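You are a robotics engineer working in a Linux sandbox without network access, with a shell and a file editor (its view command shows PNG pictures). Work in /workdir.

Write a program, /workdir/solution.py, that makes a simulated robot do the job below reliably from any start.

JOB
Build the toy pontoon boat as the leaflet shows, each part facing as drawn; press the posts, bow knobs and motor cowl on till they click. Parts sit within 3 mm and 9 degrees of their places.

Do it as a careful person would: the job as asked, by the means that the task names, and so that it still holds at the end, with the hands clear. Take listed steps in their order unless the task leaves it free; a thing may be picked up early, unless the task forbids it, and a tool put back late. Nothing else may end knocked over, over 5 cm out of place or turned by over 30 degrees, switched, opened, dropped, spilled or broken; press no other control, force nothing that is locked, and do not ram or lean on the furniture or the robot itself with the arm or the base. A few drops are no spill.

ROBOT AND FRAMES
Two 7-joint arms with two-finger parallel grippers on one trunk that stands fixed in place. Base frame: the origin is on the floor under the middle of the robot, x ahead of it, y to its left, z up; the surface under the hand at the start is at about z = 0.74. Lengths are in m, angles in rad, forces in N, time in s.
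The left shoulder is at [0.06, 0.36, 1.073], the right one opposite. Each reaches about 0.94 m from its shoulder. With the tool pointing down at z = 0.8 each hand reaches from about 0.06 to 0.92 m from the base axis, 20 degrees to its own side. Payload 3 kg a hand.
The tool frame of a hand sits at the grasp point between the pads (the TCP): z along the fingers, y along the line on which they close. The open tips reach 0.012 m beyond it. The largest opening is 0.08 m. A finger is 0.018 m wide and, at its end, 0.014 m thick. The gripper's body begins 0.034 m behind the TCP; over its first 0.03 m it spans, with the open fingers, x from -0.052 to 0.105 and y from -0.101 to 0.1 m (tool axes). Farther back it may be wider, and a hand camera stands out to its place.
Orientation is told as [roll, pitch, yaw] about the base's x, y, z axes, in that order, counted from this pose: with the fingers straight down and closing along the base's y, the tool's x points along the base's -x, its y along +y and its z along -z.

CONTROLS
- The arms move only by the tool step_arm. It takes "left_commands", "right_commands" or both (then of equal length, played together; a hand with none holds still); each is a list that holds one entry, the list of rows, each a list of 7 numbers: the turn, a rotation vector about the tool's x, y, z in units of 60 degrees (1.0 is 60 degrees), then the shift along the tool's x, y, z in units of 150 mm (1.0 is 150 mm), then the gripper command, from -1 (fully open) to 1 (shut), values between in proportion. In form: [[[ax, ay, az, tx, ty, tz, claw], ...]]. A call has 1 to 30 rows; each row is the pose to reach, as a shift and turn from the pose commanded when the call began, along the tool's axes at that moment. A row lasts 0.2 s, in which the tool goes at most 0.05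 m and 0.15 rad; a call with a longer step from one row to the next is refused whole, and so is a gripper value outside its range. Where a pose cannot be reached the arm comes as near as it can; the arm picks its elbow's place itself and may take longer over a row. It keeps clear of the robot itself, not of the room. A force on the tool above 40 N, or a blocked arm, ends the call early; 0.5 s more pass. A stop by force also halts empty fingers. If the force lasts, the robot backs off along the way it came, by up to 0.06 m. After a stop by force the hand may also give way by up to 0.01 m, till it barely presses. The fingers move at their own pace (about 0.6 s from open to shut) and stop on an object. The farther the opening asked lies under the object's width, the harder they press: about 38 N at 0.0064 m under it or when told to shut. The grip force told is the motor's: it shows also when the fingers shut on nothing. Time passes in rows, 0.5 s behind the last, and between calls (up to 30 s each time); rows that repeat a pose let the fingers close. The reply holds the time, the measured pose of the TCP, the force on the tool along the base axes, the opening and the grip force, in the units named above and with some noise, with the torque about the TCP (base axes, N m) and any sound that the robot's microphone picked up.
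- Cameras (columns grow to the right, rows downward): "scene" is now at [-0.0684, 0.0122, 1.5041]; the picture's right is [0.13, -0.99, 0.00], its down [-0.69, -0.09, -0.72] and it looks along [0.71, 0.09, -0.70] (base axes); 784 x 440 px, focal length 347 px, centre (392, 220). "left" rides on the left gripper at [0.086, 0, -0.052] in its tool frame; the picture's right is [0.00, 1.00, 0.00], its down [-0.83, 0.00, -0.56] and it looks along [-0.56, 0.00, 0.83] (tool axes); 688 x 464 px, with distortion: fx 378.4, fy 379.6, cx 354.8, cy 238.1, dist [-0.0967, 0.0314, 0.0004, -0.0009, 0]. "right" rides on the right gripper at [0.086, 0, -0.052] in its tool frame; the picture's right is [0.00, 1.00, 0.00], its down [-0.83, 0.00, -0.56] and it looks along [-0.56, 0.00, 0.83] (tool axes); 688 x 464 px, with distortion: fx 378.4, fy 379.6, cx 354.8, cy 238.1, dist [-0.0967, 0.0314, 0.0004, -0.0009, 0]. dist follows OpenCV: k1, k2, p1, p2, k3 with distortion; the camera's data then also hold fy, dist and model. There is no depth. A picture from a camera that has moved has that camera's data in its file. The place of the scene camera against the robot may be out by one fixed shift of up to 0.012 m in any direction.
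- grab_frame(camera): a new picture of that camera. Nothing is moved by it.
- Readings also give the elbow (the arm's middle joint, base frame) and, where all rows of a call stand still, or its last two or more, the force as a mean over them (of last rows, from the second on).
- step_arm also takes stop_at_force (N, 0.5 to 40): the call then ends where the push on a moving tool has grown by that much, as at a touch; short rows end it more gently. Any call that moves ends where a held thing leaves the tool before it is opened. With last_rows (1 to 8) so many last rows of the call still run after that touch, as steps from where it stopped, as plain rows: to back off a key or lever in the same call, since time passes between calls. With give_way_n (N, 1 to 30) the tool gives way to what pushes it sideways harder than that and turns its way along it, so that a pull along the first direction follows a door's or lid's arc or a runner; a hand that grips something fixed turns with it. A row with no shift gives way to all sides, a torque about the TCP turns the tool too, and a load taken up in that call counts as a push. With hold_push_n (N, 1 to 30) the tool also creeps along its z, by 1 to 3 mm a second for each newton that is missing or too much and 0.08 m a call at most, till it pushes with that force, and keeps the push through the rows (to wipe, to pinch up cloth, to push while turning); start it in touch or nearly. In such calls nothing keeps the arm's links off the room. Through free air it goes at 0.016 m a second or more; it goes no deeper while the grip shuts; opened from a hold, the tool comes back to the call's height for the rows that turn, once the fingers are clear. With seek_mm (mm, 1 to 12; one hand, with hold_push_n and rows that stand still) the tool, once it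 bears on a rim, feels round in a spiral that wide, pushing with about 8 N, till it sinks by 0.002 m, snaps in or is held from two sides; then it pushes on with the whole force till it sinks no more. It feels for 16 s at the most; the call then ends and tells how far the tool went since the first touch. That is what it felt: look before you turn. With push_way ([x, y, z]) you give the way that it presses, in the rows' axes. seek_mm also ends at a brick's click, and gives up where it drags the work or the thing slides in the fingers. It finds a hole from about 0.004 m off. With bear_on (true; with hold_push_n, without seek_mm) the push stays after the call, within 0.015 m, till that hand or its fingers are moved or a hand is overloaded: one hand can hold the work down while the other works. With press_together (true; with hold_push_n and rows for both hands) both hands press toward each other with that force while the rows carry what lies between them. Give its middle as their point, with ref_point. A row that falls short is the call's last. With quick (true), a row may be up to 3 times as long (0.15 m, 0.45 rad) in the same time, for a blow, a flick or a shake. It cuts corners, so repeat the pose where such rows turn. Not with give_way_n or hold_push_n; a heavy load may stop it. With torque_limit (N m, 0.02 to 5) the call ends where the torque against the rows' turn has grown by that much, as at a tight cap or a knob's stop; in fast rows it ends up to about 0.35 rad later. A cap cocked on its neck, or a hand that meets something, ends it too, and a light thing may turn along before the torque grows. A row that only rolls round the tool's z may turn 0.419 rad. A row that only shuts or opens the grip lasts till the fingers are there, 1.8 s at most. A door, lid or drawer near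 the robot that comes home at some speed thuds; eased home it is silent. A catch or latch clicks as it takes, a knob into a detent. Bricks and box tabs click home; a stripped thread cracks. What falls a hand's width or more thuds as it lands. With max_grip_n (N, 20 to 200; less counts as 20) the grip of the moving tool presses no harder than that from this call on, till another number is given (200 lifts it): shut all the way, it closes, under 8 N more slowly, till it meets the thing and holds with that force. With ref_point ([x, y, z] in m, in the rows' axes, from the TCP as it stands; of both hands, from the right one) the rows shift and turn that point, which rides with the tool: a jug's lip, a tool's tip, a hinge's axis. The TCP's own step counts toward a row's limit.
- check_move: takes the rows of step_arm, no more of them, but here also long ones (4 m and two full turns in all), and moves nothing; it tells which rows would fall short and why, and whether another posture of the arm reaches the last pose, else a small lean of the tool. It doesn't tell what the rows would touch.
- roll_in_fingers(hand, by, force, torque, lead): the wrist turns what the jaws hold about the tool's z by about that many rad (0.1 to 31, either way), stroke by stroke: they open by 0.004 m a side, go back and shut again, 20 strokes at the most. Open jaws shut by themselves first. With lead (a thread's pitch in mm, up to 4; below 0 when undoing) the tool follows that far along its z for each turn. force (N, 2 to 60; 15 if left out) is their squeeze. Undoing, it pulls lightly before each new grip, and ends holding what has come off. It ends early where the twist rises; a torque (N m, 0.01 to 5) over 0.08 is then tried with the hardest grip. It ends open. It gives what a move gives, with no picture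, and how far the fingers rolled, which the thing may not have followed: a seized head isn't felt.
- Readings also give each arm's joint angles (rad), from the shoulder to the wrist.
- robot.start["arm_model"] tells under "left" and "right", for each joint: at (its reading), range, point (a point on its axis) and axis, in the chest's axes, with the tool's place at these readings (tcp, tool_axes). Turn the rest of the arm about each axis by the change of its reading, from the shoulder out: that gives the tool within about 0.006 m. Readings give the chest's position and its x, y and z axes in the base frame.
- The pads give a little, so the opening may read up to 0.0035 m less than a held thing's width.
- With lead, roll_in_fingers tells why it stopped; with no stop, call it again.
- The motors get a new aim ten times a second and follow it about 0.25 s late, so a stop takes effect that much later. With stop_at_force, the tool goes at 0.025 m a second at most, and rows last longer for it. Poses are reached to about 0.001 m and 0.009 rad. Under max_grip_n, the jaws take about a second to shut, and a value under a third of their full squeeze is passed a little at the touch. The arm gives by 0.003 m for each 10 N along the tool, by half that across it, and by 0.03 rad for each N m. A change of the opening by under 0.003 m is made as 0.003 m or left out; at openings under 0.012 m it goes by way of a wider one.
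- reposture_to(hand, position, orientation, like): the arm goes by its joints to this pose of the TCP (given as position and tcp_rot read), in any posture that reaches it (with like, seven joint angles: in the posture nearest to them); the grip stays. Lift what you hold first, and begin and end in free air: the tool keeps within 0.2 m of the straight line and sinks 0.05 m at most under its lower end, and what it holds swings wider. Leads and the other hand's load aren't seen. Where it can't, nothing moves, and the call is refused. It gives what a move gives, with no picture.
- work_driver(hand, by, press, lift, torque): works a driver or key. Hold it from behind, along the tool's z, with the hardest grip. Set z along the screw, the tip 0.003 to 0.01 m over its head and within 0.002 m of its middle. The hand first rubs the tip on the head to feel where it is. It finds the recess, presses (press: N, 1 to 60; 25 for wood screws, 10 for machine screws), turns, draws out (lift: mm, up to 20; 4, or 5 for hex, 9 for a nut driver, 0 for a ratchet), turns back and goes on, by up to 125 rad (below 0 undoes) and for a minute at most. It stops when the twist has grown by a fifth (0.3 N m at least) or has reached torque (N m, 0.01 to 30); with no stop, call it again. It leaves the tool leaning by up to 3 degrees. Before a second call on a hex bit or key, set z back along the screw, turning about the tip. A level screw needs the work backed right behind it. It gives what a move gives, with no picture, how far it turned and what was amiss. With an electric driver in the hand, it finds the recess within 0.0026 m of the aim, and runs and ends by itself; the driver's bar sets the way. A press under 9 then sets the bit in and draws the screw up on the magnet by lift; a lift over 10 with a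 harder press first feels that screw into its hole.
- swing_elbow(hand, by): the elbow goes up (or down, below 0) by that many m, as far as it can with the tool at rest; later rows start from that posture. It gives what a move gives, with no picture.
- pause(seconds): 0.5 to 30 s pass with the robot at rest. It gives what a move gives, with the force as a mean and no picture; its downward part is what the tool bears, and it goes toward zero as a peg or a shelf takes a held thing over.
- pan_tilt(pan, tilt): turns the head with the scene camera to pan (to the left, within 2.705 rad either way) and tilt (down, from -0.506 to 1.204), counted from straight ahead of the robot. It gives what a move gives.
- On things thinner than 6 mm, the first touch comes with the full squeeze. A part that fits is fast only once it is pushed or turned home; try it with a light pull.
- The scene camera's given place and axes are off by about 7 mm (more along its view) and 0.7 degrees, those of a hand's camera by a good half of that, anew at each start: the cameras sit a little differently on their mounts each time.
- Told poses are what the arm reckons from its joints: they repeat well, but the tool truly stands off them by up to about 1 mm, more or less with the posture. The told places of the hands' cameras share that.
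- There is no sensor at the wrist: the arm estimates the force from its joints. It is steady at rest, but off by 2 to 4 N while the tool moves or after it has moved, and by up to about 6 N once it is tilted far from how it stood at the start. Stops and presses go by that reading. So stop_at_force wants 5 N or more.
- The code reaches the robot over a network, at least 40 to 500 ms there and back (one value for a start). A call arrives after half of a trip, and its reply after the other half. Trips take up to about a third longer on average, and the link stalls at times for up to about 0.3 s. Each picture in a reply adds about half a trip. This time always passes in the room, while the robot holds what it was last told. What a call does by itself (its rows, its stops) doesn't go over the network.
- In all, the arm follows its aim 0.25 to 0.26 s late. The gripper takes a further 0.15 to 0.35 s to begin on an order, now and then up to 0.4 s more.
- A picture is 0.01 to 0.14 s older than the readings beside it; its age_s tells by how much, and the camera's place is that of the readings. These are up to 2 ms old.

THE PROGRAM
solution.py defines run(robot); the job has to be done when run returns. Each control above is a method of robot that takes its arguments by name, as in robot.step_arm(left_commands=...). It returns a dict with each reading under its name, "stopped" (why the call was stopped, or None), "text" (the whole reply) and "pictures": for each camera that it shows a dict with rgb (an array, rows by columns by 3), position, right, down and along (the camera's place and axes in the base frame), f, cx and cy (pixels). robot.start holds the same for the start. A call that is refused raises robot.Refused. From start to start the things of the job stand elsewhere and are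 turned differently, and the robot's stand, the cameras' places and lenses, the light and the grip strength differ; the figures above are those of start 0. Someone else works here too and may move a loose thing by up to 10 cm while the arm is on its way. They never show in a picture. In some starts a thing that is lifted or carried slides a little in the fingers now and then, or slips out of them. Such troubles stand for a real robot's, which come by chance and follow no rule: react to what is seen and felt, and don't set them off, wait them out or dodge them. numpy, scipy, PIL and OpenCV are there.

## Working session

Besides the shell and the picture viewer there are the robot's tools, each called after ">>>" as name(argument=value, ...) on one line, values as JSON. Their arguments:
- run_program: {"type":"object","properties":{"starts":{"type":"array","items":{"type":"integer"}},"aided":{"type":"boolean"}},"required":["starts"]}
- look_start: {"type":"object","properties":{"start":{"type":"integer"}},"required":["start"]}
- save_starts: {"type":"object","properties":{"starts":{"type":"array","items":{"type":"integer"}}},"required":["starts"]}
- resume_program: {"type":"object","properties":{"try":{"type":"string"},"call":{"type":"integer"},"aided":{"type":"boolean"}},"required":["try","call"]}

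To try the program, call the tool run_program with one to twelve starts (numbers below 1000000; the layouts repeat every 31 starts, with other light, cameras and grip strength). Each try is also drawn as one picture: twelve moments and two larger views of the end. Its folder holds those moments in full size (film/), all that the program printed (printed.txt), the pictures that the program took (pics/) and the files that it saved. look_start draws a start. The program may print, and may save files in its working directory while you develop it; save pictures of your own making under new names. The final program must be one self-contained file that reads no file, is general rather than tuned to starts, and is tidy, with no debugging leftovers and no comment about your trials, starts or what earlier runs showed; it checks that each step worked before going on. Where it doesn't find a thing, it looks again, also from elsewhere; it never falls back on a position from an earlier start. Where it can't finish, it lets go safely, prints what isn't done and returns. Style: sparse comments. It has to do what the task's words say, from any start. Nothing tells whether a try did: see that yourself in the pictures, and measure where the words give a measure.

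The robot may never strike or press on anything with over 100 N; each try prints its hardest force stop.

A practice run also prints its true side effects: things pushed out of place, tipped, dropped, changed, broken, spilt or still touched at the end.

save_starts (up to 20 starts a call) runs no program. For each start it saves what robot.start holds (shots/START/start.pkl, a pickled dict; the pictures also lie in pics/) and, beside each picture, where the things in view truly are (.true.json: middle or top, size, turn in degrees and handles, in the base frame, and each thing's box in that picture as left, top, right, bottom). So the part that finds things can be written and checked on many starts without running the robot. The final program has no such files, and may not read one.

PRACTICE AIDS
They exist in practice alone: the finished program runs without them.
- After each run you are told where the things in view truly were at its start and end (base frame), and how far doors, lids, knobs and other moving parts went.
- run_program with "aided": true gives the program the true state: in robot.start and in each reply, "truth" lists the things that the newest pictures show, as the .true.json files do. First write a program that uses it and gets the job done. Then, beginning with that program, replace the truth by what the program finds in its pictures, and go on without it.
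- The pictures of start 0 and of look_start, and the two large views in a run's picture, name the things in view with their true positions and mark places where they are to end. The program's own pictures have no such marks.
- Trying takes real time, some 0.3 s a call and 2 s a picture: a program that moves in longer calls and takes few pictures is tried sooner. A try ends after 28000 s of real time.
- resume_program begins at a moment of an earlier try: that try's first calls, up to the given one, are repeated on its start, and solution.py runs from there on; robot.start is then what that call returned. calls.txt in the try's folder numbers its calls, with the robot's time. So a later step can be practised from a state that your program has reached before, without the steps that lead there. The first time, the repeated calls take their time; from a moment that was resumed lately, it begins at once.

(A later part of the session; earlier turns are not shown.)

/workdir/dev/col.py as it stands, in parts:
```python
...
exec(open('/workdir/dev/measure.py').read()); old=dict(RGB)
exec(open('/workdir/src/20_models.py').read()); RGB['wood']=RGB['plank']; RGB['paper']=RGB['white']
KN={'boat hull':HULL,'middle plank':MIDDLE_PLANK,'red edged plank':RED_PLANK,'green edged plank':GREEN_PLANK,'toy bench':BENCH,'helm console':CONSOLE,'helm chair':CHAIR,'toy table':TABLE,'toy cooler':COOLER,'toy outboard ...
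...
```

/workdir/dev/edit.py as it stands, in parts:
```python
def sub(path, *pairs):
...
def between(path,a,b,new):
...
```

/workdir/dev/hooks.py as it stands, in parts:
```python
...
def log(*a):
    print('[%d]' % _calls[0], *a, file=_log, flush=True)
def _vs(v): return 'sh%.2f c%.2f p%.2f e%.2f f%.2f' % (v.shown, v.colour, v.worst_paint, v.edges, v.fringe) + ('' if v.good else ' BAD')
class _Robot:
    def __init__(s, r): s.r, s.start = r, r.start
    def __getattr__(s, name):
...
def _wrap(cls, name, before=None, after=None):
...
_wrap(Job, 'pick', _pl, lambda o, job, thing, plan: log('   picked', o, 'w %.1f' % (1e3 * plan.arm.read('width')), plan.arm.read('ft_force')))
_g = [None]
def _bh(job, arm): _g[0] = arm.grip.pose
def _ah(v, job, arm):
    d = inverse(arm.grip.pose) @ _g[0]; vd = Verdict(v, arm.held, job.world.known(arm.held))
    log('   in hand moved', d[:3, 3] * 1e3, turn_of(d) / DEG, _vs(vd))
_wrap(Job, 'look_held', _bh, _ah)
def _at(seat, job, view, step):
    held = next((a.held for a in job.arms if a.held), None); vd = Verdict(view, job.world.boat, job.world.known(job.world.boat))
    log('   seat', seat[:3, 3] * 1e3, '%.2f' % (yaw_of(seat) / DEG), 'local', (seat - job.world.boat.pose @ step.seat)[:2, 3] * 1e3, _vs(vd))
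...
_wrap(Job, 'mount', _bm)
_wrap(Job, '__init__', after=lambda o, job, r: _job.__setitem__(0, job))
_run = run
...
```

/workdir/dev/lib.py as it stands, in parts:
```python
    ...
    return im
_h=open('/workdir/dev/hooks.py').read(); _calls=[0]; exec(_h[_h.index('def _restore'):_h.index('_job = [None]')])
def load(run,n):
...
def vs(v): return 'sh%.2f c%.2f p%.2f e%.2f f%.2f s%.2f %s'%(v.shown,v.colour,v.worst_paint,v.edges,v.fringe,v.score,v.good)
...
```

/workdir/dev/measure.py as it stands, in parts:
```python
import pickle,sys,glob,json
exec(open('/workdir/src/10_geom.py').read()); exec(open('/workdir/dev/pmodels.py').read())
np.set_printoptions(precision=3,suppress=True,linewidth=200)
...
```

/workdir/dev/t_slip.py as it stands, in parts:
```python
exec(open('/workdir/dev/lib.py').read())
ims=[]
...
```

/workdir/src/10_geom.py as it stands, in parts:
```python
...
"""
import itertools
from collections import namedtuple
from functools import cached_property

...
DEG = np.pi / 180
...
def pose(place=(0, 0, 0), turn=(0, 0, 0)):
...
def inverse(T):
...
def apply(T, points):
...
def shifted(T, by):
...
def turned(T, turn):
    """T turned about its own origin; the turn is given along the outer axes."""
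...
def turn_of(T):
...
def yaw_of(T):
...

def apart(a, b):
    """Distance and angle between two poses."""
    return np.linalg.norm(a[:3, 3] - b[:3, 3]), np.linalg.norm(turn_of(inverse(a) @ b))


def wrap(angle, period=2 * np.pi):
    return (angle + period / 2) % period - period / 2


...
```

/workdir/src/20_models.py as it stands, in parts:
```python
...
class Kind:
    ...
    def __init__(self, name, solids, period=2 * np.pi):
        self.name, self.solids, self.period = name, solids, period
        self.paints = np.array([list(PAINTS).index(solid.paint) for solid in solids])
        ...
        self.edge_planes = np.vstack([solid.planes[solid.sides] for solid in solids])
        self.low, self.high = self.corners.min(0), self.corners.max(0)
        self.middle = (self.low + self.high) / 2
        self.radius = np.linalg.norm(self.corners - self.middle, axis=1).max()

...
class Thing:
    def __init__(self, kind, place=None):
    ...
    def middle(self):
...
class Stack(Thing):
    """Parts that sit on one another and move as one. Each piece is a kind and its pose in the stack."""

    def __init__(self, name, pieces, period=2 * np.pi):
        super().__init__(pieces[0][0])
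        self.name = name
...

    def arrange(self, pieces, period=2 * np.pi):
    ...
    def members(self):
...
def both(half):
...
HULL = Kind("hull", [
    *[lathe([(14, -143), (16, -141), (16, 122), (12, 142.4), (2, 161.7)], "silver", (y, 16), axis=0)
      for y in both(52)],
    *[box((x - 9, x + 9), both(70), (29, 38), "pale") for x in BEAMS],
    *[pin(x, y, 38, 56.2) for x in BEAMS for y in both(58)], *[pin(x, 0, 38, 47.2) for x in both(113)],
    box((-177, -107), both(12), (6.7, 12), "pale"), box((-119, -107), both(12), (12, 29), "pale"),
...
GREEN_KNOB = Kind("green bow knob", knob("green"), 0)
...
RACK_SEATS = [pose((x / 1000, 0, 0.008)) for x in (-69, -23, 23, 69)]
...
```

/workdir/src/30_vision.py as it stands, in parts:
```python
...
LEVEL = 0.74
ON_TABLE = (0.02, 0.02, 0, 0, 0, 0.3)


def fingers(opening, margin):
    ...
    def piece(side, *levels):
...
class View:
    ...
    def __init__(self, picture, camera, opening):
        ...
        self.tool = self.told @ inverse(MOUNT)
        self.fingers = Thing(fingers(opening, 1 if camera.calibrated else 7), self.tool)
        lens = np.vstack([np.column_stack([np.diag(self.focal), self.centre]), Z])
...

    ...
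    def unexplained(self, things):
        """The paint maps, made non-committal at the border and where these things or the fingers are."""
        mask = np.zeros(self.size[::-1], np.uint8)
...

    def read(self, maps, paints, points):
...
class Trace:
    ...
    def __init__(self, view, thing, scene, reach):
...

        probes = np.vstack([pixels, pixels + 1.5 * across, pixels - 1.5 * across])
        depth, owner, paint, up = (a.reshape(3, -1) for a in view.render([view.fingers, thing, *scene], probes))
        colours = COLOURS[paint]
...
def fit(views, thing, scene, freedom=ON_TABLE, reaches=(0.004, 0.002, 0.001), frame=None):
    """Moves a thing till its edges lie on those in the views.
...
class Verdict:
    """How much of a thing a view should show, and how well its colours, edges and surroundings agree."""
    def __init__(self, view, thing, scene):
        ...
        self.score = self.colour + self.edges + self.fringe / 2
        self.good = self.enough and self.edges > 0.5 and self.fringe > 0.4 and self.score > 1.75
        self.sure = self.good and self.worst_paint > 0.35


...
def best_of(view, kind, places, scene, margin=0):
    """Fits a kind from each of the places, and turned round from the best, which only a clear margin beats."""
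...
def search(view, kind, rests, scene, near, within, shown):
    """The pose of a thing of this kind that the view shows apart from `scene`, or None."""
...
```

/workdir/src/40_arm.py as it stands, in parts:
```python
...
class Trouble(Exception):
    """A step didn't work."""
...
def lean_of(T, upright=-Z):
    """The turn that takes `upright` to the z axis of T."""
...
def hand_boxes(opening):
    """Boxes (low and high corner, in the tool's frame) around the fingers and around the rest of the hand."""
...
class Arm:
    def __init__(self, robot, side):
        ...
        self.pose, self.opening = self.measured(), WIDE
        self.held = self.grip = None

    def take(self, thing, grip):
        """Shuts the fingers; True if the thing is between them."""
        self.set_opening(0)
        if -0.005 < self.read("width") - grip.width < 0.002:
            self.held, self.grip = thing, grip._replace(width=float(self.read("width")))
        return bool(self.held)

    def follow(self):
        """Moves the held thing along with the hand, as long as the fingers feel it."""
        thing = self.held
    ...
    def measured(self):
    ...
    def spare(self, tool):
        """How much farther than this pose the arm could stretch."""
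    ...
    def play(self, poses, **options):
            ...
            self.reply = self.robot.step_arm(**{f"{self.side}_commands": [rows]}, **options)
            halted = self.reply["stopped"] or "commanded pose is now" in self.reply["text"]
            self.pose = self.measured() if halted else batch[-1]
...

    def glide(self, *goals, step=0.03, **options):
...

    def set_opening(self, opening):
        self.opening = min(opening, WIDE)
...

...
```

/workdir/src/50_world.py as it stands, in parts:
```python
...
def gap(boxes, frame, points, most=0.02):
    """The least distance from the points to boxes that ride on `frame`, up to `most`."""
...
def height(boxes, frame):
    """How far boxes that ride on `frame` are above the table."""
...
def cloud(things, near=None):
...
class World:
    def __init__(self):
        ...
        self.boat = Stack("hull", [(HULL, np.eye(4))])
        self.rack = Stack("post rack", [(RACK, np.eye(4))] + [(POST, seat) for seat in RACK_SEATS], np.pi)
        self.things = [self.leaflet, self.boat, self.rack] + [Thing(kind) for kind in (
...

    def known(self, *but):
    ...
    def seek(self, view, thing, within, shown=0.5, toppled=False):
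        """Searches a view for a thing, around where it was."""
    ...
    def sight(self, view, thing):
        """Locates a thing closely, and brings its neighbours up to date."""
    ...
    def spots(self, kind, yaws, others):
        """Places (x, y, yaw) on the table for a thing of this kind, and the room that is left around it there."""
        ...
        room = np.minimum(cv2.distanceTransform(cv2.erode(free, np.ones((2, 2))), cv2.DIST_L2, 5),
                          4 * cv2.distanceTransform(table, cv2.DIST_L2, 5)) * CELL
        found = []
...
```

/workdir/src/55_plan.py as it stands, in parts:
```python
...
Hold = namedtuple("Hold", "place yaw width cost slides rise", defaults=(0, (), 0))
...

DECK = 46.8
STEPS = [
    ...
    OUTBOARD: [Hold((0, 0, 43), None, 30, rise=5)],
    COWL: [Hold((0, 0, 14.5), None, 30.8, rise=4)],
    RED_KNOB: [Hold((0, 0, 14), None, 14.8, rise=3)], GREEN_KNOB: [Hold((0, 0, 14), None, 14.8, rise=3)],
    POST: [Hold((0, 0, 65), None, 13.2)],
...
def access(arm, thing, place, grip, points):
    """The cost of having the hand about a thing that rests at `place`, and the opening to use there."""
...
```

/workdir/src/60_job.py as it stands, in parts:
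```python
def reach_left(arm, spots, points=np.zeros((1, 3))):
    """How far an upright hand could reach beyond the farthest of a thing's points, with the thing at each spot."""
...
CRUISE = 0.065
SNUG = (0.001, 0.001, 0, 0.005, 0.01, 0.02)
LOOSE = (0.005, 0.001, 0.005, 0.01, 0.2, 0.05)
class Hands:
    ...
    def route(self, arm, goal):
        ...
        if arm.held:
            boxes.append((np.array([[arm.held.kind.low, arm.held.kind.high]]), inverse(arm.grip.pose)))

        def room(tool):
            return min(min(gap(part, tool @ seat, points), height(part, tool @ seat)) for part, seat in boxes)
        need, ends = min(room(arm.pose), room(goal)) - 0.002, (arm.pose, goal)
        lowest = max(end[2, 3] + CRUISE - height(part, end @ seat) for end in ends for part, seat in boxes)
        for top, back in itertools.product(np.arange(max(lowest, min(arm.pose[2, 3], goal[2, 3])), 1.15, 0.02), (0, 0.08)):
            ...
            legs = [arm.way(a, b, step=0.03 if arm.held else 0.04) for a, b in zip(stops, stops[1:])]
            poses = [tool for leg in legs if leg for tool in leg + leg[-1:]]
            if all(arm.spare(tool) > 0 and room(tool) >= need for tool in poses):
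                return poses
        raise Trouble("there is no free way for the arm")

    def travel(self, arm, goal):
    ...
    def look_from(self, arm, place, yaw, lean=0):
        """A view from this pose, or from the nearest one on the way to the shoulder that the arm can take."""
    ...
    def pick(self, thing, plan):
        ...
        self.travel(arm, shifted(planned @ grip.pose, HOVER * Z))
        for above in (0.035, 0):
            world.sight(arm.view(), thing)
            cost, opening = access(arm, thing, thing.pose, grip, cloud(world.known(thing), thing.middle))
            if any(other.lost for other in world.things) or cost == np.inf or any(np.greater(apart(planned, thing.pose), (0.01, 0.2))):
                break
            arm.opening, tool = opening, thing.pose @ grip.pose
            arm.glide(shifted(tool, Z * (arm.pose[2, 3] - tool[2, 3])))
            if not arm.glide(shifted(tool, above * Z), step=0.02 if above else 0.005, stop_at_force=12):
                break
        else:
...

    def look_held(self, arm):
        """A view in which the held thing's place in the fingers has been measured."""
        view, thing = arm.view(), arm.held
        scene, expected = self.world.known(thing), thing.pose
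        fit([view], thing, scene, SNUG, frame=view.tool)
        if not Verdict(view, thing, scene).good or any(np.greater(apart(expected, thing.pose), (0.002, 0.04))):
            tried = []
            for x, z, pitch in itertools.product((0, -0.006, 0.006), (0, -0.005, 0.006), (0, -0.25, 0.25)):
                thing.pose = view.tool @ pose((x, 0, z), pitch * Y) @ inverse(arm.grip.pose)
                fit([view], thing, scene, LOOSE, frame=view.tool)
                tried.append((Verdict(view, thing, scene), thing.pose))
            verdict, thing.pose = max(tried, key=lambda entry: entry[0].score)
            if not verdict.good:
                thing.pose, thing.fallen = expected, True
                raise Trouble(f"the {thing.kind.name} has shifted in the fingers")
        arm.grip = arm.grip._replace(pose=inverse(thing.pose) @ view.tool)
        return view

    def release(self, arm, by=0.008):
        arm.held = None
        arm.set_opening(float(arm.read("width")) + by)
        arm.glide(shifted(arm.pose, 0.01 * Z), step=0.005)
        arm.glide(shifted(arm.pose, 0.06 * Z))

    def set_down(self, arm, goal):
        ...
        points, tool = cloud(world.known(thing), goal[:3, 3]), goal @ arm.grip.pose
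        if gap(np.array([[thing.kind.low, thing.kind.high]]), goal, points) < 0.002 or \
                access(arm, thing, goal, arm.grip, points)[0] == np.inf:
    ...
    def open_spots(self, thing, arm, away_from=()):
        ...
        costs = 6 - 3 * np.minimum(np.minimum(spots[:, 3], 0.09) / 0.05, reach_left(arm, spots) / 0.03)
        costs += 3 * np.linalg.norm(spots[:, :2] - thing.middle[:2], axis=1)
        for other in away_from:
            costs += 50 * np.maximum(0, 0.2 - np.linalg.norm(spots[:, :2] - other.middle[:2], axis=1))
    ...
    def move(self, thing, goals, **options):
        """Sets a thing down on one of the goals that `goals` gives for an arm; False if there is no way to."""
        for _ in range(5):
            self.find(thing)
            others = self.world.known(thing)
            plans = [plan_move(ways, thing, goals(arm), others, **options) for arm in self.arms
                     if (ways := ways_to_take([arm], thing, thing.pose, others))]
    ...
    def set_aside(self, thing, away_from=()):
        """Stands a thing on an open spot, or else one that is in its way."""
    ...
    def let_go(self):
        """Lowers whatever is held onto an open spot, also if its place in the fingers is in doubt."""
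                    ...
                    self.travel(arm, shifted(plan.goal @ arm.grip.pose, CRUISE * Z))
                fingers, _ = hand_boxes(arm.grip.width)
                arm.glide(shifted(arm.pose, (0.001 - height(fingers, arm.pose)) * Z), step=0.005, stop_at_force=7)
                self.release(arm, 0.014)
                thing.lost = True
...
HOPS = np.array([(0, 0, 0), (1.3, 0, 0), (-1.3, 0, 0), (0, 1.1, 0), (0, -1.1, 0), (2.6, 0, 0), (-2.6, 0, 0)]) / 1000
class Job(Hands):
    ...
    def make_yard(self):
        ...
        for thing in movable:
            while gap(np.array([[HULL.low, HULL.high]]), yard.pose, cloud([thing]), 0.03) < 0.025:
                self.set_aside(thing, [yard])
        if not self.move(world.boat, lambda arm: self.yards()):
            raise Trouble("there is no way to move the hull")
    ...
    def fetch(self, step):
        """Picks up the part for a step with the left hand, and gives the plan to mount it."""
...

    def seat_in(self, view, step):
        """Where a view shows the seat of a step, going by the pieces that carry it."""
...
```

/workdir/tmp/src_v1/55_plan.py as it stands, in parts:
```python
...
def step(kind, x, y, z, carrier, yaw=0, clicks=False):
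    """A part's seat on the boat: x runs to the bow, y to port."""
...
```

```bash
cd /workdir && cp -r src tmp/src_v2 && cat > tmp/e.py <<'E'
exec(open('/workdir/dev/edit.py').read())
sub('src/10_geom.py',("import itertools\n","import itertools\nimport re\n"))
sub('src/20_models.py',("""    def __init__(self, name, pieces, period=2 * np.pi):
        super().__init__(pieces[0][0])""","""    def __init__(self, name, pieces, place=None, period=2 * np.pi):
        super().__init__(pieces[0][0], place)"""))
sub('src/30_vision.py',("ON_TABLE = (0.02, 0.02, 0, 0, 0, 0.3)\n","ON_TABLE = (0.02, 0.02, 0, 0, 0, 0.3)\nCLOSELY = (0.02, 0.02, 0.001, 0, 0, 0.3)\n"),
 ("view.fingers","view.hand"),("self.fingers","self.hand"),("things or the fingers are","things or the hand are"),
 ("""        self.good = self.enough and""","""        self.fits = self.enough and self.edges > 0.55 and self.colour + self.edges > 1.25
        self.good = self.enough and"""))
sub('src/40_arm.py',("""        self.held = self.grip = None

    def take(self, thing, grip):
        \"\"\"Shuts the fingers; True if the thing is between them.\"\"\"
        self.set_opening(0)
        if -0.005 < self.read("width") - grip.width < 0.002:
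            self.held, self.grip = thing, grip._replace(width=float(self.read("width")))
        return bool(self.held)
""","""        self.held = self.grip = None
        self.clicked = False

    def take(self, thing, grip):
        \"\"\"Shuts the fingers; True if the thing is between them.\"\"\"
        self.set_opening(0)
        width, off = float(self.read("width")), apply(inverse(thing.pose @ grip.pose), self.measured()[:3, 3])
        if -0.005 < width - grip.width < 0.002:
            self.held, self.grip = thing, grip._replace(pose=grip.pose @ pose(off * (1, 0, 1)), width=width)
        return bool(self.held)
"""),
("""            halted = self.reply""","""            self.clicked |= bool(re.search("heard:.*(snap|click)", self.reply["text"]))
            halted = self.reply"""),
("""    def set_opening(self""","""    def settle(self, goal):
        \"\"\"Goes to a pose near by in free air, and makes up for what the arm stays off it.\"\"\"
        for _ in range(3):
            self.glide(goal)
            miss = (self.measured() - goal)[:3, 3]
            self.pose = shifted(goal, miss)
            if np.linalg.norm(miss[:2]) < 0.0003:
                break

    def push_down(self, by, force, step):
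        \"\"\"Goes down till it meets this force, then eases off; gives the height at which it has come to rest.\"\"\"
        self.glide(shifted(self.pose, -by * Z), step=step, stop_at_force=force)
        rest = self.measured()[2, 3]
        if rest > self.pose[2, 3] + 0.001:
            self.glide(shifted(self.pose, (rest - self.pose[2, 3]) * Z))
        return rest

    def straighten(self):
        \"\"\"Takes the same pose anew if the elbow has wandered round.\"\"\"
        if abs(self.read("joint angles")[2]) > 0.6:
            with contextlib.suppress(self.robot.Refused):
                self.reply = self.robot.reposture_to(
                    hand=self.side, position=self.read("position").tolist(), orientation=self.read("tcp_rot").tolist(),
                    like=self.robot.start[f"{self.side}_joint angles"])
                self.pose = self.measured()

    def set_opening(self"""))
sub('src/10_geom.py',("import itertools\n","import contextlib\nimport itertools\n"))
sub('src/50_world.py',("for seat in RACK_SEATS], np.pi)","for seat in RACK_SEATS], None, np.pi)"),
 ("4 * cv2.distanceTransform(table","2 * cv2.distanceTransform(table"))
sub('src/55_plan.py',("COWL: [Hold((0, 0, 14.5), None, 30.8, rise=4)]","COWL: [Hold((0, 0, 16), None, 30.8, rise=3)]"),
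 ("RED_KNOB: [Hold((0, 0, 14), None, 14.8, rise=3)], GREEN_KNOB: [Hold((0, 0, 14), None, 14.8, rise=3)]","RED_KNOB: [Hold((0, 0, 16), None, 14.8, rise=2)], GREEN_KNOB: [Hold((0, 0, 16), None, 14.8, rise=2)]"),
 ("DECK = 46.8","DECK = 47"))
sub('src/60_job.py',("SNUG = (0.001, 0.001, 0, 0.005, 0.01, 0.02)","SNUG = (0.0003, 0.001, 0.002, 0.005, 0.005, 0.02)"),
("""        need, ends = min(room(arm.pose), room(goal)) - 0.002, (arm.pose, goal)
""","""        needs, ends = np.minimum((room(arm.pose) - 0.002, 1, room(goal) - 0.002), 0.015), (arm.pose, goal)
"""),
("""            poses = [tool for leg in legs if leg for tool in leg + leg[-1:]]
            if all(arm.spare(tool) > 0 and room(tool) >= need for tool in poses):
                return poses
""","""            if all(arm.spare(tool) > 0 and room(tool) >= need for leg, need in zip(legs, needs) for tool in leg):
                return [tool for leg in legs for tool in leg + leg[-1:]]
"""),
("""1.03)))

    def use""","""1.03)))
        arm.straighten()

    def use"""),
("""        for above in (0.035, 0):
            world.sight(arm.view(), thing)
            cost, opening = access(arm, thing, thing.pose, grip, cloud(world.known(thing), thing.middle))
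            if any(other.lost for other in world.things) or cost == np.inf or any(np.greater(apart(planned, thing.pose), (0.01, 0.2))):
                break
            arm.opening, tool = opening, thing.pose @ grip.pose
            arm.glide(shifted(tool, Z * (arm.pose[2, 3] - tool[2, 3])))
""","""        views = []
        for above in (0.035, 0):
            views.append(arm.view())
            world.sight(views[-1], thing)
            if any(other.lost for other in world.things) or not close(planned, thing.pose, 0.01, 0.2):
                break
            if not above and close(planned, thing.pose, 0.003, 0.1):
                fit(views, thing, world.known(thing), CLOSELY, (0.0015, 0.001))
            cost, opening = access(arm, thing, thing.pose, grip, cloud(world.known(thing), thing.middle))
            if cost == np.inf:
                break
            arm.opening, planned, tool = opening, thing.pose, thing.pose @ grip.pose
            arm.settle(shifted(tool, Z * (arm.pose - tool)[2, 3]))
"""),
("""        costs += 3 * np.linalg.norm(spots[:, :2] - thing.middle[:2], axis=1)
""","""        costs += 3 * np.linalg.norm(spots[:, :2] - thing.middle[:2], axis=1) + 1.5 * (reach_left(self.left, spots) < 0.02)
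"""),
("""                fingers, _ = hand_boxes(arm.grip.width)
                arm.glide(shifted(arm.pose, (0.001 - height(fingers, arm.pose)) * Z), step=0.005, stop_at_force=7)
""","""                fingers, _ = hand_boxes(arm.grip.width)
                arm.push_down(height(fingers, arm.pose) - 0.001, 7, 0.002)
"""),
("""            while gap(np.array([[HULL.low, HULL.high]]), yard.pose, cloud([thing]), 0.03) < 0.025:
                self.set_aside(thing, [yard])
""","""            for _ in range(5):
                if gap(HULL.bounds, yard.pose, cloud([thing]), 0.03) < 0.025:
                    self.set_aside(thing, [yard])
"""),
("np.array([[arm.held.kind.low, arm.held.kind.high]])","arm.held.kind.bounds"),
("np.array([[thing.kind.low, thing.kind.high]])","thing.kind.bounds"))
sub('src/20_models.py',("""        self.low, self.high = self.corners.min(0), self.corners.max(0)
        self.middle = (self.low + self.high) / 2
""","""        self.bounds = np.array([[self.corners.min(0), self.corners.max(0)]])
        self.middle = self.bounds[0].mean(0)
"""))
between('src/10_geom.py','def apart','def wrap','''def close(a, b, distance, angle):
    return np.linalg.norm(a[:3, 3] - b[:3, 3]) < distance and np.linalg.norm(turn_of(inverse(a) @ b)) < angle


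''')
between('src/60_job.py','    def look_held','    def release','''    def look_held(self, arm):
        """A view in which the held thing's place in the fingers has been measured."""
        view, thing = arm.view(), arm.held
        scene, frame = self.world.known(thing), turned(view.tool, -lean_of(view.tool))

        def attempt(freedom, x, z, pitch):
            shade = Thing(thing.kind, frame @ pose((x, 0, z), pitch * Y) @ inverse(frame) @ thing.pose)
            fit([view], shade, scene, freedom, frame=frame)
            verdict, moved = Verdict(view, shade, scene), inverse(frame) @ shade.pose @ inverse(thing.pose) @ frame
            oddness = np.linalg.norm(moved[:3, 3] * (20, 20, 8)) + 0.6 * np.linalg.norm(turn_of(moved))
            return verdict.colour + verdict.edges - oddness, verdict, shade.pose
        tried = [attempt(SNUG, 0, z, 0) for z in (0, 0.005)]
        if max(verdict.edges for _, verdict, _ in tried) < 0.8:
            tried += [attempt(LOOSE, *start) for start in itertools.product(both(0.006) + (0,), (0, 0.007), both(0.25) + (0,))]
        _, verdict, place = max(tried, key=lambda entry: entry[0])
        if verdict.fits:
            thing.pose, arm.grip = place, arm.grip._replace(pose=inverse(place) @ view.tool)
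        elif Verdict(view, thing, scene).colour < 0.5:
            thing.fallen = True
            raise Trouble(f"the {thing.kind.name} has shifted in the fingers")
        view.hand = Stack("hand", [(view.hand.kind, np.eye(4)), (thing.kind, inverse(arm.grip.pose))], view.tool)
        return view

''')
between('src/60_job.py','    def seat_in',None,'''    def seat_in(self, views, step):
        """Where the views show the seat of a step, going by the pieces that carry it."""
        world, boat, view = self.world, self.world.boat, views[-1]
        scene = world.known(boat, self.left.held)
        fit(views, boat, scene, CLOSELY)
        verdict, place = Verdict(view, boat, scene), boat.pose
        if verdict.edges < 0.75 and world.seek(view, boat, 0.13, 0.2):
            if Verdict(view, boat, scene).edges > verdict.edges + 0.1 and not close(place, boat.pose, 0.003, 0.03):
                raise Trouble("the boat has been moved")
            boat.pose = place
        if not verdict.fits:
            boat.lost = True
            raise Trouble("the boat is not in sight")
        carrier = Stack("carrier", [piece for piece in boat.pieces if piece[0] is step.carrier], boat.pose)
        scene += [piece for piece in boat.members() if piece.kind is not step.carrier]
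        fit(views, carrier, scene, (0.0003, 0.0003, 0, 0, 0, 0.002), (0.0015, 0.001))
        return carrier.pose @ step.seat

    def line_up(self, step, spin):
        """Brings the held part just above its pins; gives the tool's pose at which it is to be let go of."""
        arm, views = self.left, []
        aim = shifted(self.world.boat.pose @ step.seat @ spin @ arm.grip.pose, step.drop * Z)
        for above in (0.03, 0.004):
            for _ in range(4):
                tool, hover = aim, shifted(aim, (step.entry - step.drop + above) * Z)
                if np.linalg.norm((hover - arm.pose)[:2, 3]) > 0.01:
                    self.travel(arm, hover)
                else:
                    arm.glide(shifted(arm.pose, Z * max(0, (hover - arm.pose)[2, 3])),
                              shifted(hover, Z * max(0, (arm.pose - hover)[2, 3])), hover, step=0.01)
                views.append(self.look_held(arm))
                aim = shifted(self.seat_in(views[-2:], step) @ spin @ arm.grip.pose, step.drop * Z)
                if close(tool, aim, 0.003, 0.06):
                    break
        return aim

    def insert(self, step, spin):
        """Lowers the held part onto its pins, trying a little aside if it comes to stand on them."""
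        arm = self.left
        for hop in HOPS:
            tool = self.line_up(step, spin)
            above = (arm.pose - tool)[2, 3]
            arm.settle(shifted(tool, (tool[:3, :3] @ hop) * (1, 1, 0) + above * Z))
            if arm.push_down(above + 0.004, 10, 0.001) < tool[2, 3] + (0.006 if step.clicks else 0.004):
                return
        raise Trouble(f"the {step.kind.name} doesn't go onto its pins")

    def press(self):
        """Pushes the held part home, with a new grip for each harder try; True once it has clicked."""
        arm = self.left
        for force in (26, 31, 34, 34):
            if not arm.clicked:
                arm.push_down(0.03, force, 0.0015)
            if not arm.clicked:
                arm.set_opening(arm.grip.width + 0.006)
                arm.set_opening(0)
        return arm.clicked

    def seated(self, step, thing):
        """Looks whether a part sits in its seat and faces as it should, if need be from other sides too."""
        world, arm = self.world, self.left
        for yaw in (None, 0, 120, 240):
            view = arm.view() if yaw is None else self.look_from(arm, thing.middle + 0.12 * Z, yaw)
            seat, scene = self.seat_in([view], step), world.known(thing)
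            facing, _ = best_of(view, thing.kind, [seat], scene, margin=7)
            thing.pose = seat if close(seat, facing, 1, 1) else facing
            fit([view], thing, scene, ON_PINS)
            verdict = Verdict(view, thing, scene)
            if verdict.fits and close(seat, thing.pose, 0.0025, 0.1):
                return True
        thing.lost = thing.fallen = not verdict.fits
        return False

    def mount(self, step):
        plan = self.fetch(step)
        world, arm, thing = self.world, plan.arm, plan.arm.held
        arm.clicked = False
        self.insert(step, pose(turn=yaw_of(inverse(world.boat.pose @ step.seat) @ plan.goal) * Z))
        clicked = step.clicks and self.press()
        self.release(arm)
        thing.pose = world.boat.pose @ step.seat
        if not (clicked or self.seated(step, thing)):
            raise Trouble(f"the {step.kind.name} isn't in its seat")
        if step.clicks and not clicked:
            print(f"Not done: the {step.kind.name} is in its seat, but was not heard to click.")
        world.things.remove(thing)
        world.boat.arrange(world.boat.pieces + [(step.kind, step.seat)])
        self.todo.remove(step)

    def insist(self, action, *arguments):
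        """Does something, starting it afresh a few times if it goes wrong."""
        for tries_left in reversed(range(6)):
            try:
                self.let_go()
                return action(*arguments)
            except Trouble:
                if not tries_left:
                    raise

    def build(self):
        self.insist(self.survey)
        self.insist(self.make_yard)
        while self.todo:
            self.insist(self.mount, self.todo[0])


def run(robot):
    job = Job(robot)
    try:
        job.build()
    except (Trouble, robot.Refused) as trouble:
        print(f"Stopped, as {trouble}. Not mounted: {', '.join(step.kind.name for step in job.todo)}.")
    with contextlib.suppress(Trouble, robot.Refused):
        job.insist(job.park, job.active or job.left)
''')
sub('src/60_job.py',("HOPS = ","ON_PINS = (0.0005, 0.0005, 0.01, 0.02, 0.02, 0.1)\nHOPS = "))
sub('dev/lib.py',("view.fingers","view.hand"))
sub('dev/hooks.py',("def __init__(s, r): s.r, s.start = r, r.start","def __init__(s, r): s.r, s.start, s.Refused = r, r.start, r.Refused"),
("('' if v.good else ' BAD')","('' if v.fits else ' BAD')"),
("""    d = inverse(arm.grip.pose) @ _g[0]; vd = Verdict(v, arm.held, job.world.known(arm.held))
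""","""    h, v.hand = v.hand, Thing(v.hand.pieces[0][0], v.tool)
    d = inverse(arm.grip.pose) @ _g[0]; vd = Verdict(v, arm.held, job.world.known(arm.held)); v.hand = h
"""),
("def _at(seat, job, view, step):\n","def _at(seat, job, views, step):\n    view = views[-1]; _s[0] = seat; _s[1] = view\n"),
("_g = [None]\n","_g, _s, _z = [None], [None, None], [0]\n"),
("_wrap(Job, '__init__'","""_wrap(Job, 'line_up', after=lambda o, *a: _z.__setitem__(0, o[2, 3]))
_wrap(Arm, 'push_down', after=lambda o, arm, by, force, step: log('   push %d N to %.1f' % (force, 1e3 * (o - _z[0])), arm.clicked))
_wrap(Arm, 'take', after=lambda o, arm, t, g: o and log('   took off by', (inverse(g.pose) @ arm.grip.pose)[:3, 3] * 1e3, 'z %.1f' % (t.pose[2, 3] * 1e3)))
_wrap(Arm, 'straighten', lambda arm: log('   park', arm.side, arm.read('joint angles')), lambda o, arm: log('   parked', arm.read('joint angles'), arm.read('position')))
def _ac(o, job, step, t):
    off = inverse(_s[0]) @ t.pose; log('   check', o, off[:3, 3] * 1e3, turn_of(off) / DEG, _vs(Verdict(_s[1], t, job.world.known(t))))
_wrap(Job, 'seated', after=_ac)
_wrap(Trouble, '__init__', lambda t, *a: log('TROUBLE', *a))
_wrap(Job, '__init__'"""))
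E
python3 tmp/e.py && grep -n "apart\|\.low\|\.high" src/*.py | grep -v "solid\.\|self.low, self.high, self.volume" ; ./build.sh dev/hooks.py; python3 -m pyflakes solution.py 2>/dev/null | head
cat > tmp/a.py <<'E'
exec(open('/workdir/dev/lib.py').read())
for n in range(15,175):
    try: job,arm,v=load(14,n)
    except Exception: break
    if not arm.held: continue
    arm.view=lambda:v; g=arm.grip.pose; t0=time.time()
    try: job.look_held(arm)
    except Trouble as e: print(n,e); continue
    d=inverse(arm.grip.pose)@g; h=v.hand; v.hand=Thing(h.pieces[0][0],v.tool); vd=Verdict(v,arm.held,job.world.known(arm.held))
    if np.linalg.norm(d[:3,3])>.0007 or vd.edges<.8: print(n,arm.held.kind.name,(d[:3,3]*1e3).round(1),(turn_of(d)/DEG).round(1),vs(vd),vd.fits,'%.1f'%(time.time()-t0))
E
timeout 500 python3 tmp/a.py
```

```text
src/30_vision.py:377:    """The pose of a thing of this kind that the view shows apart from `scene`, or None."""
src/40_arm.py:94:        """Poses one row apart, through the stops."""
src/55_plan.py:115:    """What tells ways of taking a round thing apart."""
19 hull [ 0.4  0.6 -1.1] [-1.1 -1.1 -0.5] sh0.36 c0.92 p0.90 e0.81 f0.72 s2.09 True True 1.2
47 outboard [-0.3  0.3 -0.6] [-0.1  0.1 -0.8] sh0.95 c0.98 p0.96 e0.81 f0.75 s2.17 True True 0.1
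53 cooler [ 0.9  0.2 -0.2] [ 0.   0.3 -0.4] sh0.98 c0.94 p0.91 e0.97 f0.99 s2.41 True True 0.1
67 bench [0.4 0.1 2.4] [-0.1 -0.1 -0.1] sh0.75 c0.88 p0.84 e0.97 f0.74 s2.22 True True 0.2
68 bench [-0.4 -0.2  0.6] [-0.2 -0.2  0.1] sh0.75 c0.85 p0.82 e0.97 f0.92 s2.28 True True 0.2
69 bench [ 0.8 -1.1  6.1] [ 0.4 -0.2  2. ] sh0.77 c0.89 p0.67 e0.89 f0.75 s2.15 True True 0.2
77 bench [ 0.1  0.3 -0.7] [ 0.  -0.2 -0. ] sh0.74 c0.89 p0.80 e0.97 f0.85 s2.29 True True 0.2
90 helm chair [-0.5  0.6 -2.5] [0. 0. 0.] sh0.77 c0.89 p0.90 e0.90 f0.34 s1.96 False True 0.1
99 helm console [-0.8  0.3  0. ] [-0.2 -0.1  0.1] sh0.76 c0.81 p0.76 e0.95 f0.97 s2.25 True True 0.1
102 helm console [-0.4  0.2  2.2] [ 0.1  0.2 -0.1] sh1.00 c0.47 p0.37 e0.92 f0.57 s1.68 False True 0.2
114 outboard [0.6 0.2 0.3] [ 0.2 -0.1  0.7] sh0.99 c0.86 p0.82 e0.80 f0.46 s1.89 True True 1.5
119 green bow knob [0.  0.2 1.8] [0. 0. 0.] sh0.84 c1.00 p1.00 e0.92 f1.00 s2.42 True True 0.1
125 red bow knob [ 0.7  0.2 -1. ] [-0.   0.1  0. ] sh0.89 c1.00 p1.00 e0.92 f1.00 s2.42 True True 0.1
126 red bow knob [ 0.5 -0.1 -0.9] [0.  0.1 0. ] sh0.80 c0.99 p0.99 e0.89 f0.77 s2.25 True True 0.1
130 motor cowl [-0.5  0.4  1.8] [-0.   0.1  0. ] sh0.97 c0.82 p0.83 e0.87 f0.86 s2.12 True True 0.0
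137 motor cowl [-0.2  0.2  2.3] [0. 0. 0.] sh0.96 c0.79 p0.79 e0.91 f0.64 s2.02 True True 0.1
152 post [0.1 0.2 0.7] [-0.1  0.1 -0. ] sh0.90 c0.93 p0.92 e0.97 f0.87 s2.34 True True 0.1
```

```bash
cd /workdir
cat > dev/l.sh <<'E'
#!/bin/bash
# l.sh RUNDIR : short log
grep -v " view \|  seat \|picked True\|as muc \[\]$\|as much \[\]$\|as mu \[\]$\|took off\|  park\|known\|heard: snap" /workdir/runs/$1*/log.txt -h | awk '!/in hand/ || /BAD/' | cut -c1-${2:-140}
E
chmod +x dev/l.sh
```

```text
(no output)
```

>>> run_program(starts=[1,3,9])

```text
start 1: the program ran to its end; ended at 2259 s after 1255 calls; force stops 0; side effects: none; picture: runs/015_start1/film.png
truly, at the start (base frame, m): boat hull middle [0.807, 0.159, 0.768], turned -78.0 degrees; middle plank middle [0.717, 0.39, 0.749], turned 0.0 degrees; red edged plank middle [0.778, 0.591, 0.749], turned -2.0 degrees; green edged plank middle [0.717, 0.484, 0.749], turned -1.0 degrees; toy bench middle [0.641, -0.102, 0.757], turned -100.0 degrees; toy bench middle [0.776, -0.114, 0.757], turned -92.0 degrees; toy bench middle [0.885, -0.084, 0.757], turned -104.0 degrees; helm console middle [0.907, -0.211, 0.763], turned -85.0 degrees; helm chair middle [0.707, -0.138, 0.761], turned -90.0 degrees; toy table middle [0.723, -0.066, 0.756], turned -89.0 degrees; toy cooler middle [0.802, -0.184, 0.752], turned -88.0 degrees; toy outboard middle [0.75, -0.244, 0.768], turned -65.0 degrees; boat canopy middle [0.606, 0.251, 0.75], turned -7.0 degrees; motor cowl middle [0.731, -0.303, 0.752], turned -99.0 degrees; red bow knob middle [0.715, -0.184, 0.748], turned -62.0 degrees; green bow knob middle [0.553, -0.133, 0.748], turned -67.0 degrees
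truly, at the end (base frame, m): boat hull middle [0.698, 0.235, 0.768], turned -10.0 degrees; middle plank middle [0.706, 0.233, 0.787], turned -10.0 degrees; red edged plank middle [0.715, 0.283, 0.787], turned -10.0 degrees; green edged plank middle [0.698, 0.184, 0.787], turned -10.0 degrees; toy bench middle [0.656, 0.295, 0.804], turned -10.0 degrees; toy bench middle [0.773, 0.275, 0.804], turned -10.0 degrees; toy bench middle [0.754, 0.172, 0.804], turned 170.0 degrees; helm console middle [0.663, 0.192, 0.81], turned -10.0 degrees; helm chair middle [0.62, 0.199, 0.808], turned -10.0 degrees; toy table middle [0.763, 0.223, 0.803], turned -99.0 degrees; toy cooler middle [0.627, 0.246, 0.799], turned -10.0 degrees; toy outboard middle [0.545, 0.261, 0.78], turned -11.0 degrees; boat canopy middle [0.606, 0.739, 0.75], turned 90.0 degrees; motor cowl middle [0.545, 0.261, 0.811], turned -98.0 degrees; canopy post middle [0.585, 0.196, 0.829], turned -161.0 degrees; canopy post middle [0.605, 0.31, 0.829], turned -131.0 degrees
Stopped, as the canopy can't be picked up. Not mounted: canopy.

start 3: the program ran to its end; ended at 1547 s after 766 calls; force stops 0; side effects: none; picture: runs/015_start3/film.png
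truly, at the start (base frame, m): boat hull middle [0.804, 0.188, 0.768], turned -95.0 degrees; middle plank middle [0.705, 0.405, 0.749], turned 0.0 degrees; red edged plank middle [0.727, 0.586, 0.749], turned 5.0 degrees; green edged plank middle [0.691, 0.471, 0.749], turned -1.0 degrees; toy bench middle [0.677, -0.037, 0.757], turned -92.0 degrees; toy bench middle [0.773, -0.111, 0.757], turned -114.0 degrees; toy bench middle [0.853, -0.107, 0.757], turned -88.0 degrees; helm console middle [0.853, -0.194, 0.763], turned -92.0 degrees; helm chair middle [0.746, -0.217, 0.761], turned -118.0 degrees; toy table middle [0.692, -0.144, 0.756], turned -102.0 degrees; toy cooler middle [0.852, -0.271, 0.752], turned -52.0 degrees; toy outboard middle [0.632, -0.24, 0.768], turned -88.0 degrees; boat canopy middle [0.614, 0.264, 0.75], turned -8.0 degrees; motor cowl middle [0.74, -0.305, 0.752], turned -93.0 degrees; red bow knob middle [0.573, -0.121, 0.748], turned -84.0 degrees; green bow knob middle [0.697, -0.243, 0.748], turned -112.0 degrees
truly, at the end (base frame, m): boat hull middle [0.688, 0.26, 0.768], turned -10.0 degrees; middle plank middle [0.696, 0.259, 0.787], turned -10.0 degrees; red edged plank middle [0.705, 0.309, 0.787], turned -10.0 degrees; green edged plank middle [0.687, 0.209, 0.787], turned -10.0 degrees; toy bench middle [0.646, 0.321, 0.804], turned -9.0 degrees; toy bench middle [0.762, 0.301, 0.804], turned -10.0 degrees; toy bench middle [0.744, 0.197, 0.804], turned 170.0 degrees; helm console middle [0.653, 0.217, 0.81], turned -10.0 degrees; helm chair middle [0.61, 0.225, 0.808], turned -10.0 degrees; toy table middle [0.752, 0.249, 0.803], turned -112.0 degrees; toy cooler middle [0.617, 0.272, 0.799], turned 170.0 degrees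; toy outboard middle [0.535, 0.287, 0.78], turned -10.0 degrees; boat canopy middle [0.636, 0.269, 0.873], turned 170.0 degrees; motor cowl middle [0.535, 0.287, 0.811], turned -95.0 degrees; canopy post middle [0.575, 0.221, 0.829], turned -159.0 degrees; canopy post middle [0.595, 0.335, 0.829], turned -130.0 degrees

start 9: the program ran to its end; ended at 525 s after 203 calls; force stops 0; side effects: none; picture: runs/015_start9/film.png
truly, at the start (base frame, m): boat hull middle [0.817, 0.15, 0.768], turned -105.0 degrees; middle plank middle [0.702, 0.407, 0.749], turned 0.0 degrees; red edged plank middle [0.765, 0.613, 0.749], turned -19.0 degrees; green edged plank middle [0.683, 0.483, 0.749], turned -4.0 degrees; toy bench middle [0.664, -0.082, 0.757], turned -86.0 degrees; toy bench middle [0.77, -0.086, 0.757], turned -101.0 degrees; toy bench middle [0.845, -0.128, 0.757], turned -68.0 degrees; helm console middle [0.938, -0.211, 0.763], turned -95.0 degrees; helm chair middle [0.824, -0.207, 0.761], turned -64.0 degrees; toy table middle [0.644, -0.166, 0.756], turned -126.0 degrees; toy cooler middle [0.884, -0.313, 0.752], turned -106.0 degrees; toy outboard middle [0.751, -0.251, 0.768], turned -65.0 degrees; boat canopy middle [0.602, 0.29, 0.75], turned -4.0 degrees; motor cowl middle [0.604, -0.248, 0.752], turned -69.0 degrees; red bow knob middle [0.56, -0.038, 0.748], turned -67.0 degrees; green bow knob middle [0.72, -0.148, 0.748], turned -117.0 degrees
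truly, at the end (base frame, m): boat hull middle [0.691, 0.262, 0.768], turned -5.0 degrees; middle plank middle [0.7, 0.262, 0.787], turned -5.0 degrees; red edged plank middle [0.704, 0.311, 0.787], turned -5.0 degrees; green edged plank middle [0.683, 0.483, 0.749], turned -4.0 degrees; toy bench middle [0.664, -0.082, 0.757], turned -86.0 degrees; toy bench middle [0.77, -0.086, 0.757], turned -101.0 degrees; toy bench middle [0.845, -0.128, 0.757], turned -68.0 degrees; helm console middle [0.938, -0.211, 0.763], turned -95.0 degrees; helm chair middle [0.824, -0.207, 0.761], turned -64.0 degrees; toy table middle [0.644, -0.166, 0.756], turned -126.0 degrees; toy cooler middle [0.884, -0.313, 0.752], turned -106.0 degrees; toy outboard middle [0.751, -0.251, 0.768], turned -65.0 degrees; boat canopy middle [0.605, 0.758, 0.75], turned -90.0 degrees; motor cowl middle [0.604, -0.248, 0.752], turned -69.0 degrees; green bow knob middle [0.72, -0.148, 0.748], turned -117.0 degrees; canopy post middle [0.625, 0.143, 0.79], turned -102.0 degrees
Stopped, as the red edged plank is nowhere to be seen. Not mounted: red edged plank, green edged plank, cooler, toy table, bench, bench, bench, helm chair, helm console, outboard, green bow knob, red bow knob, motor cowl, post, post, post, post, canopy.
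```

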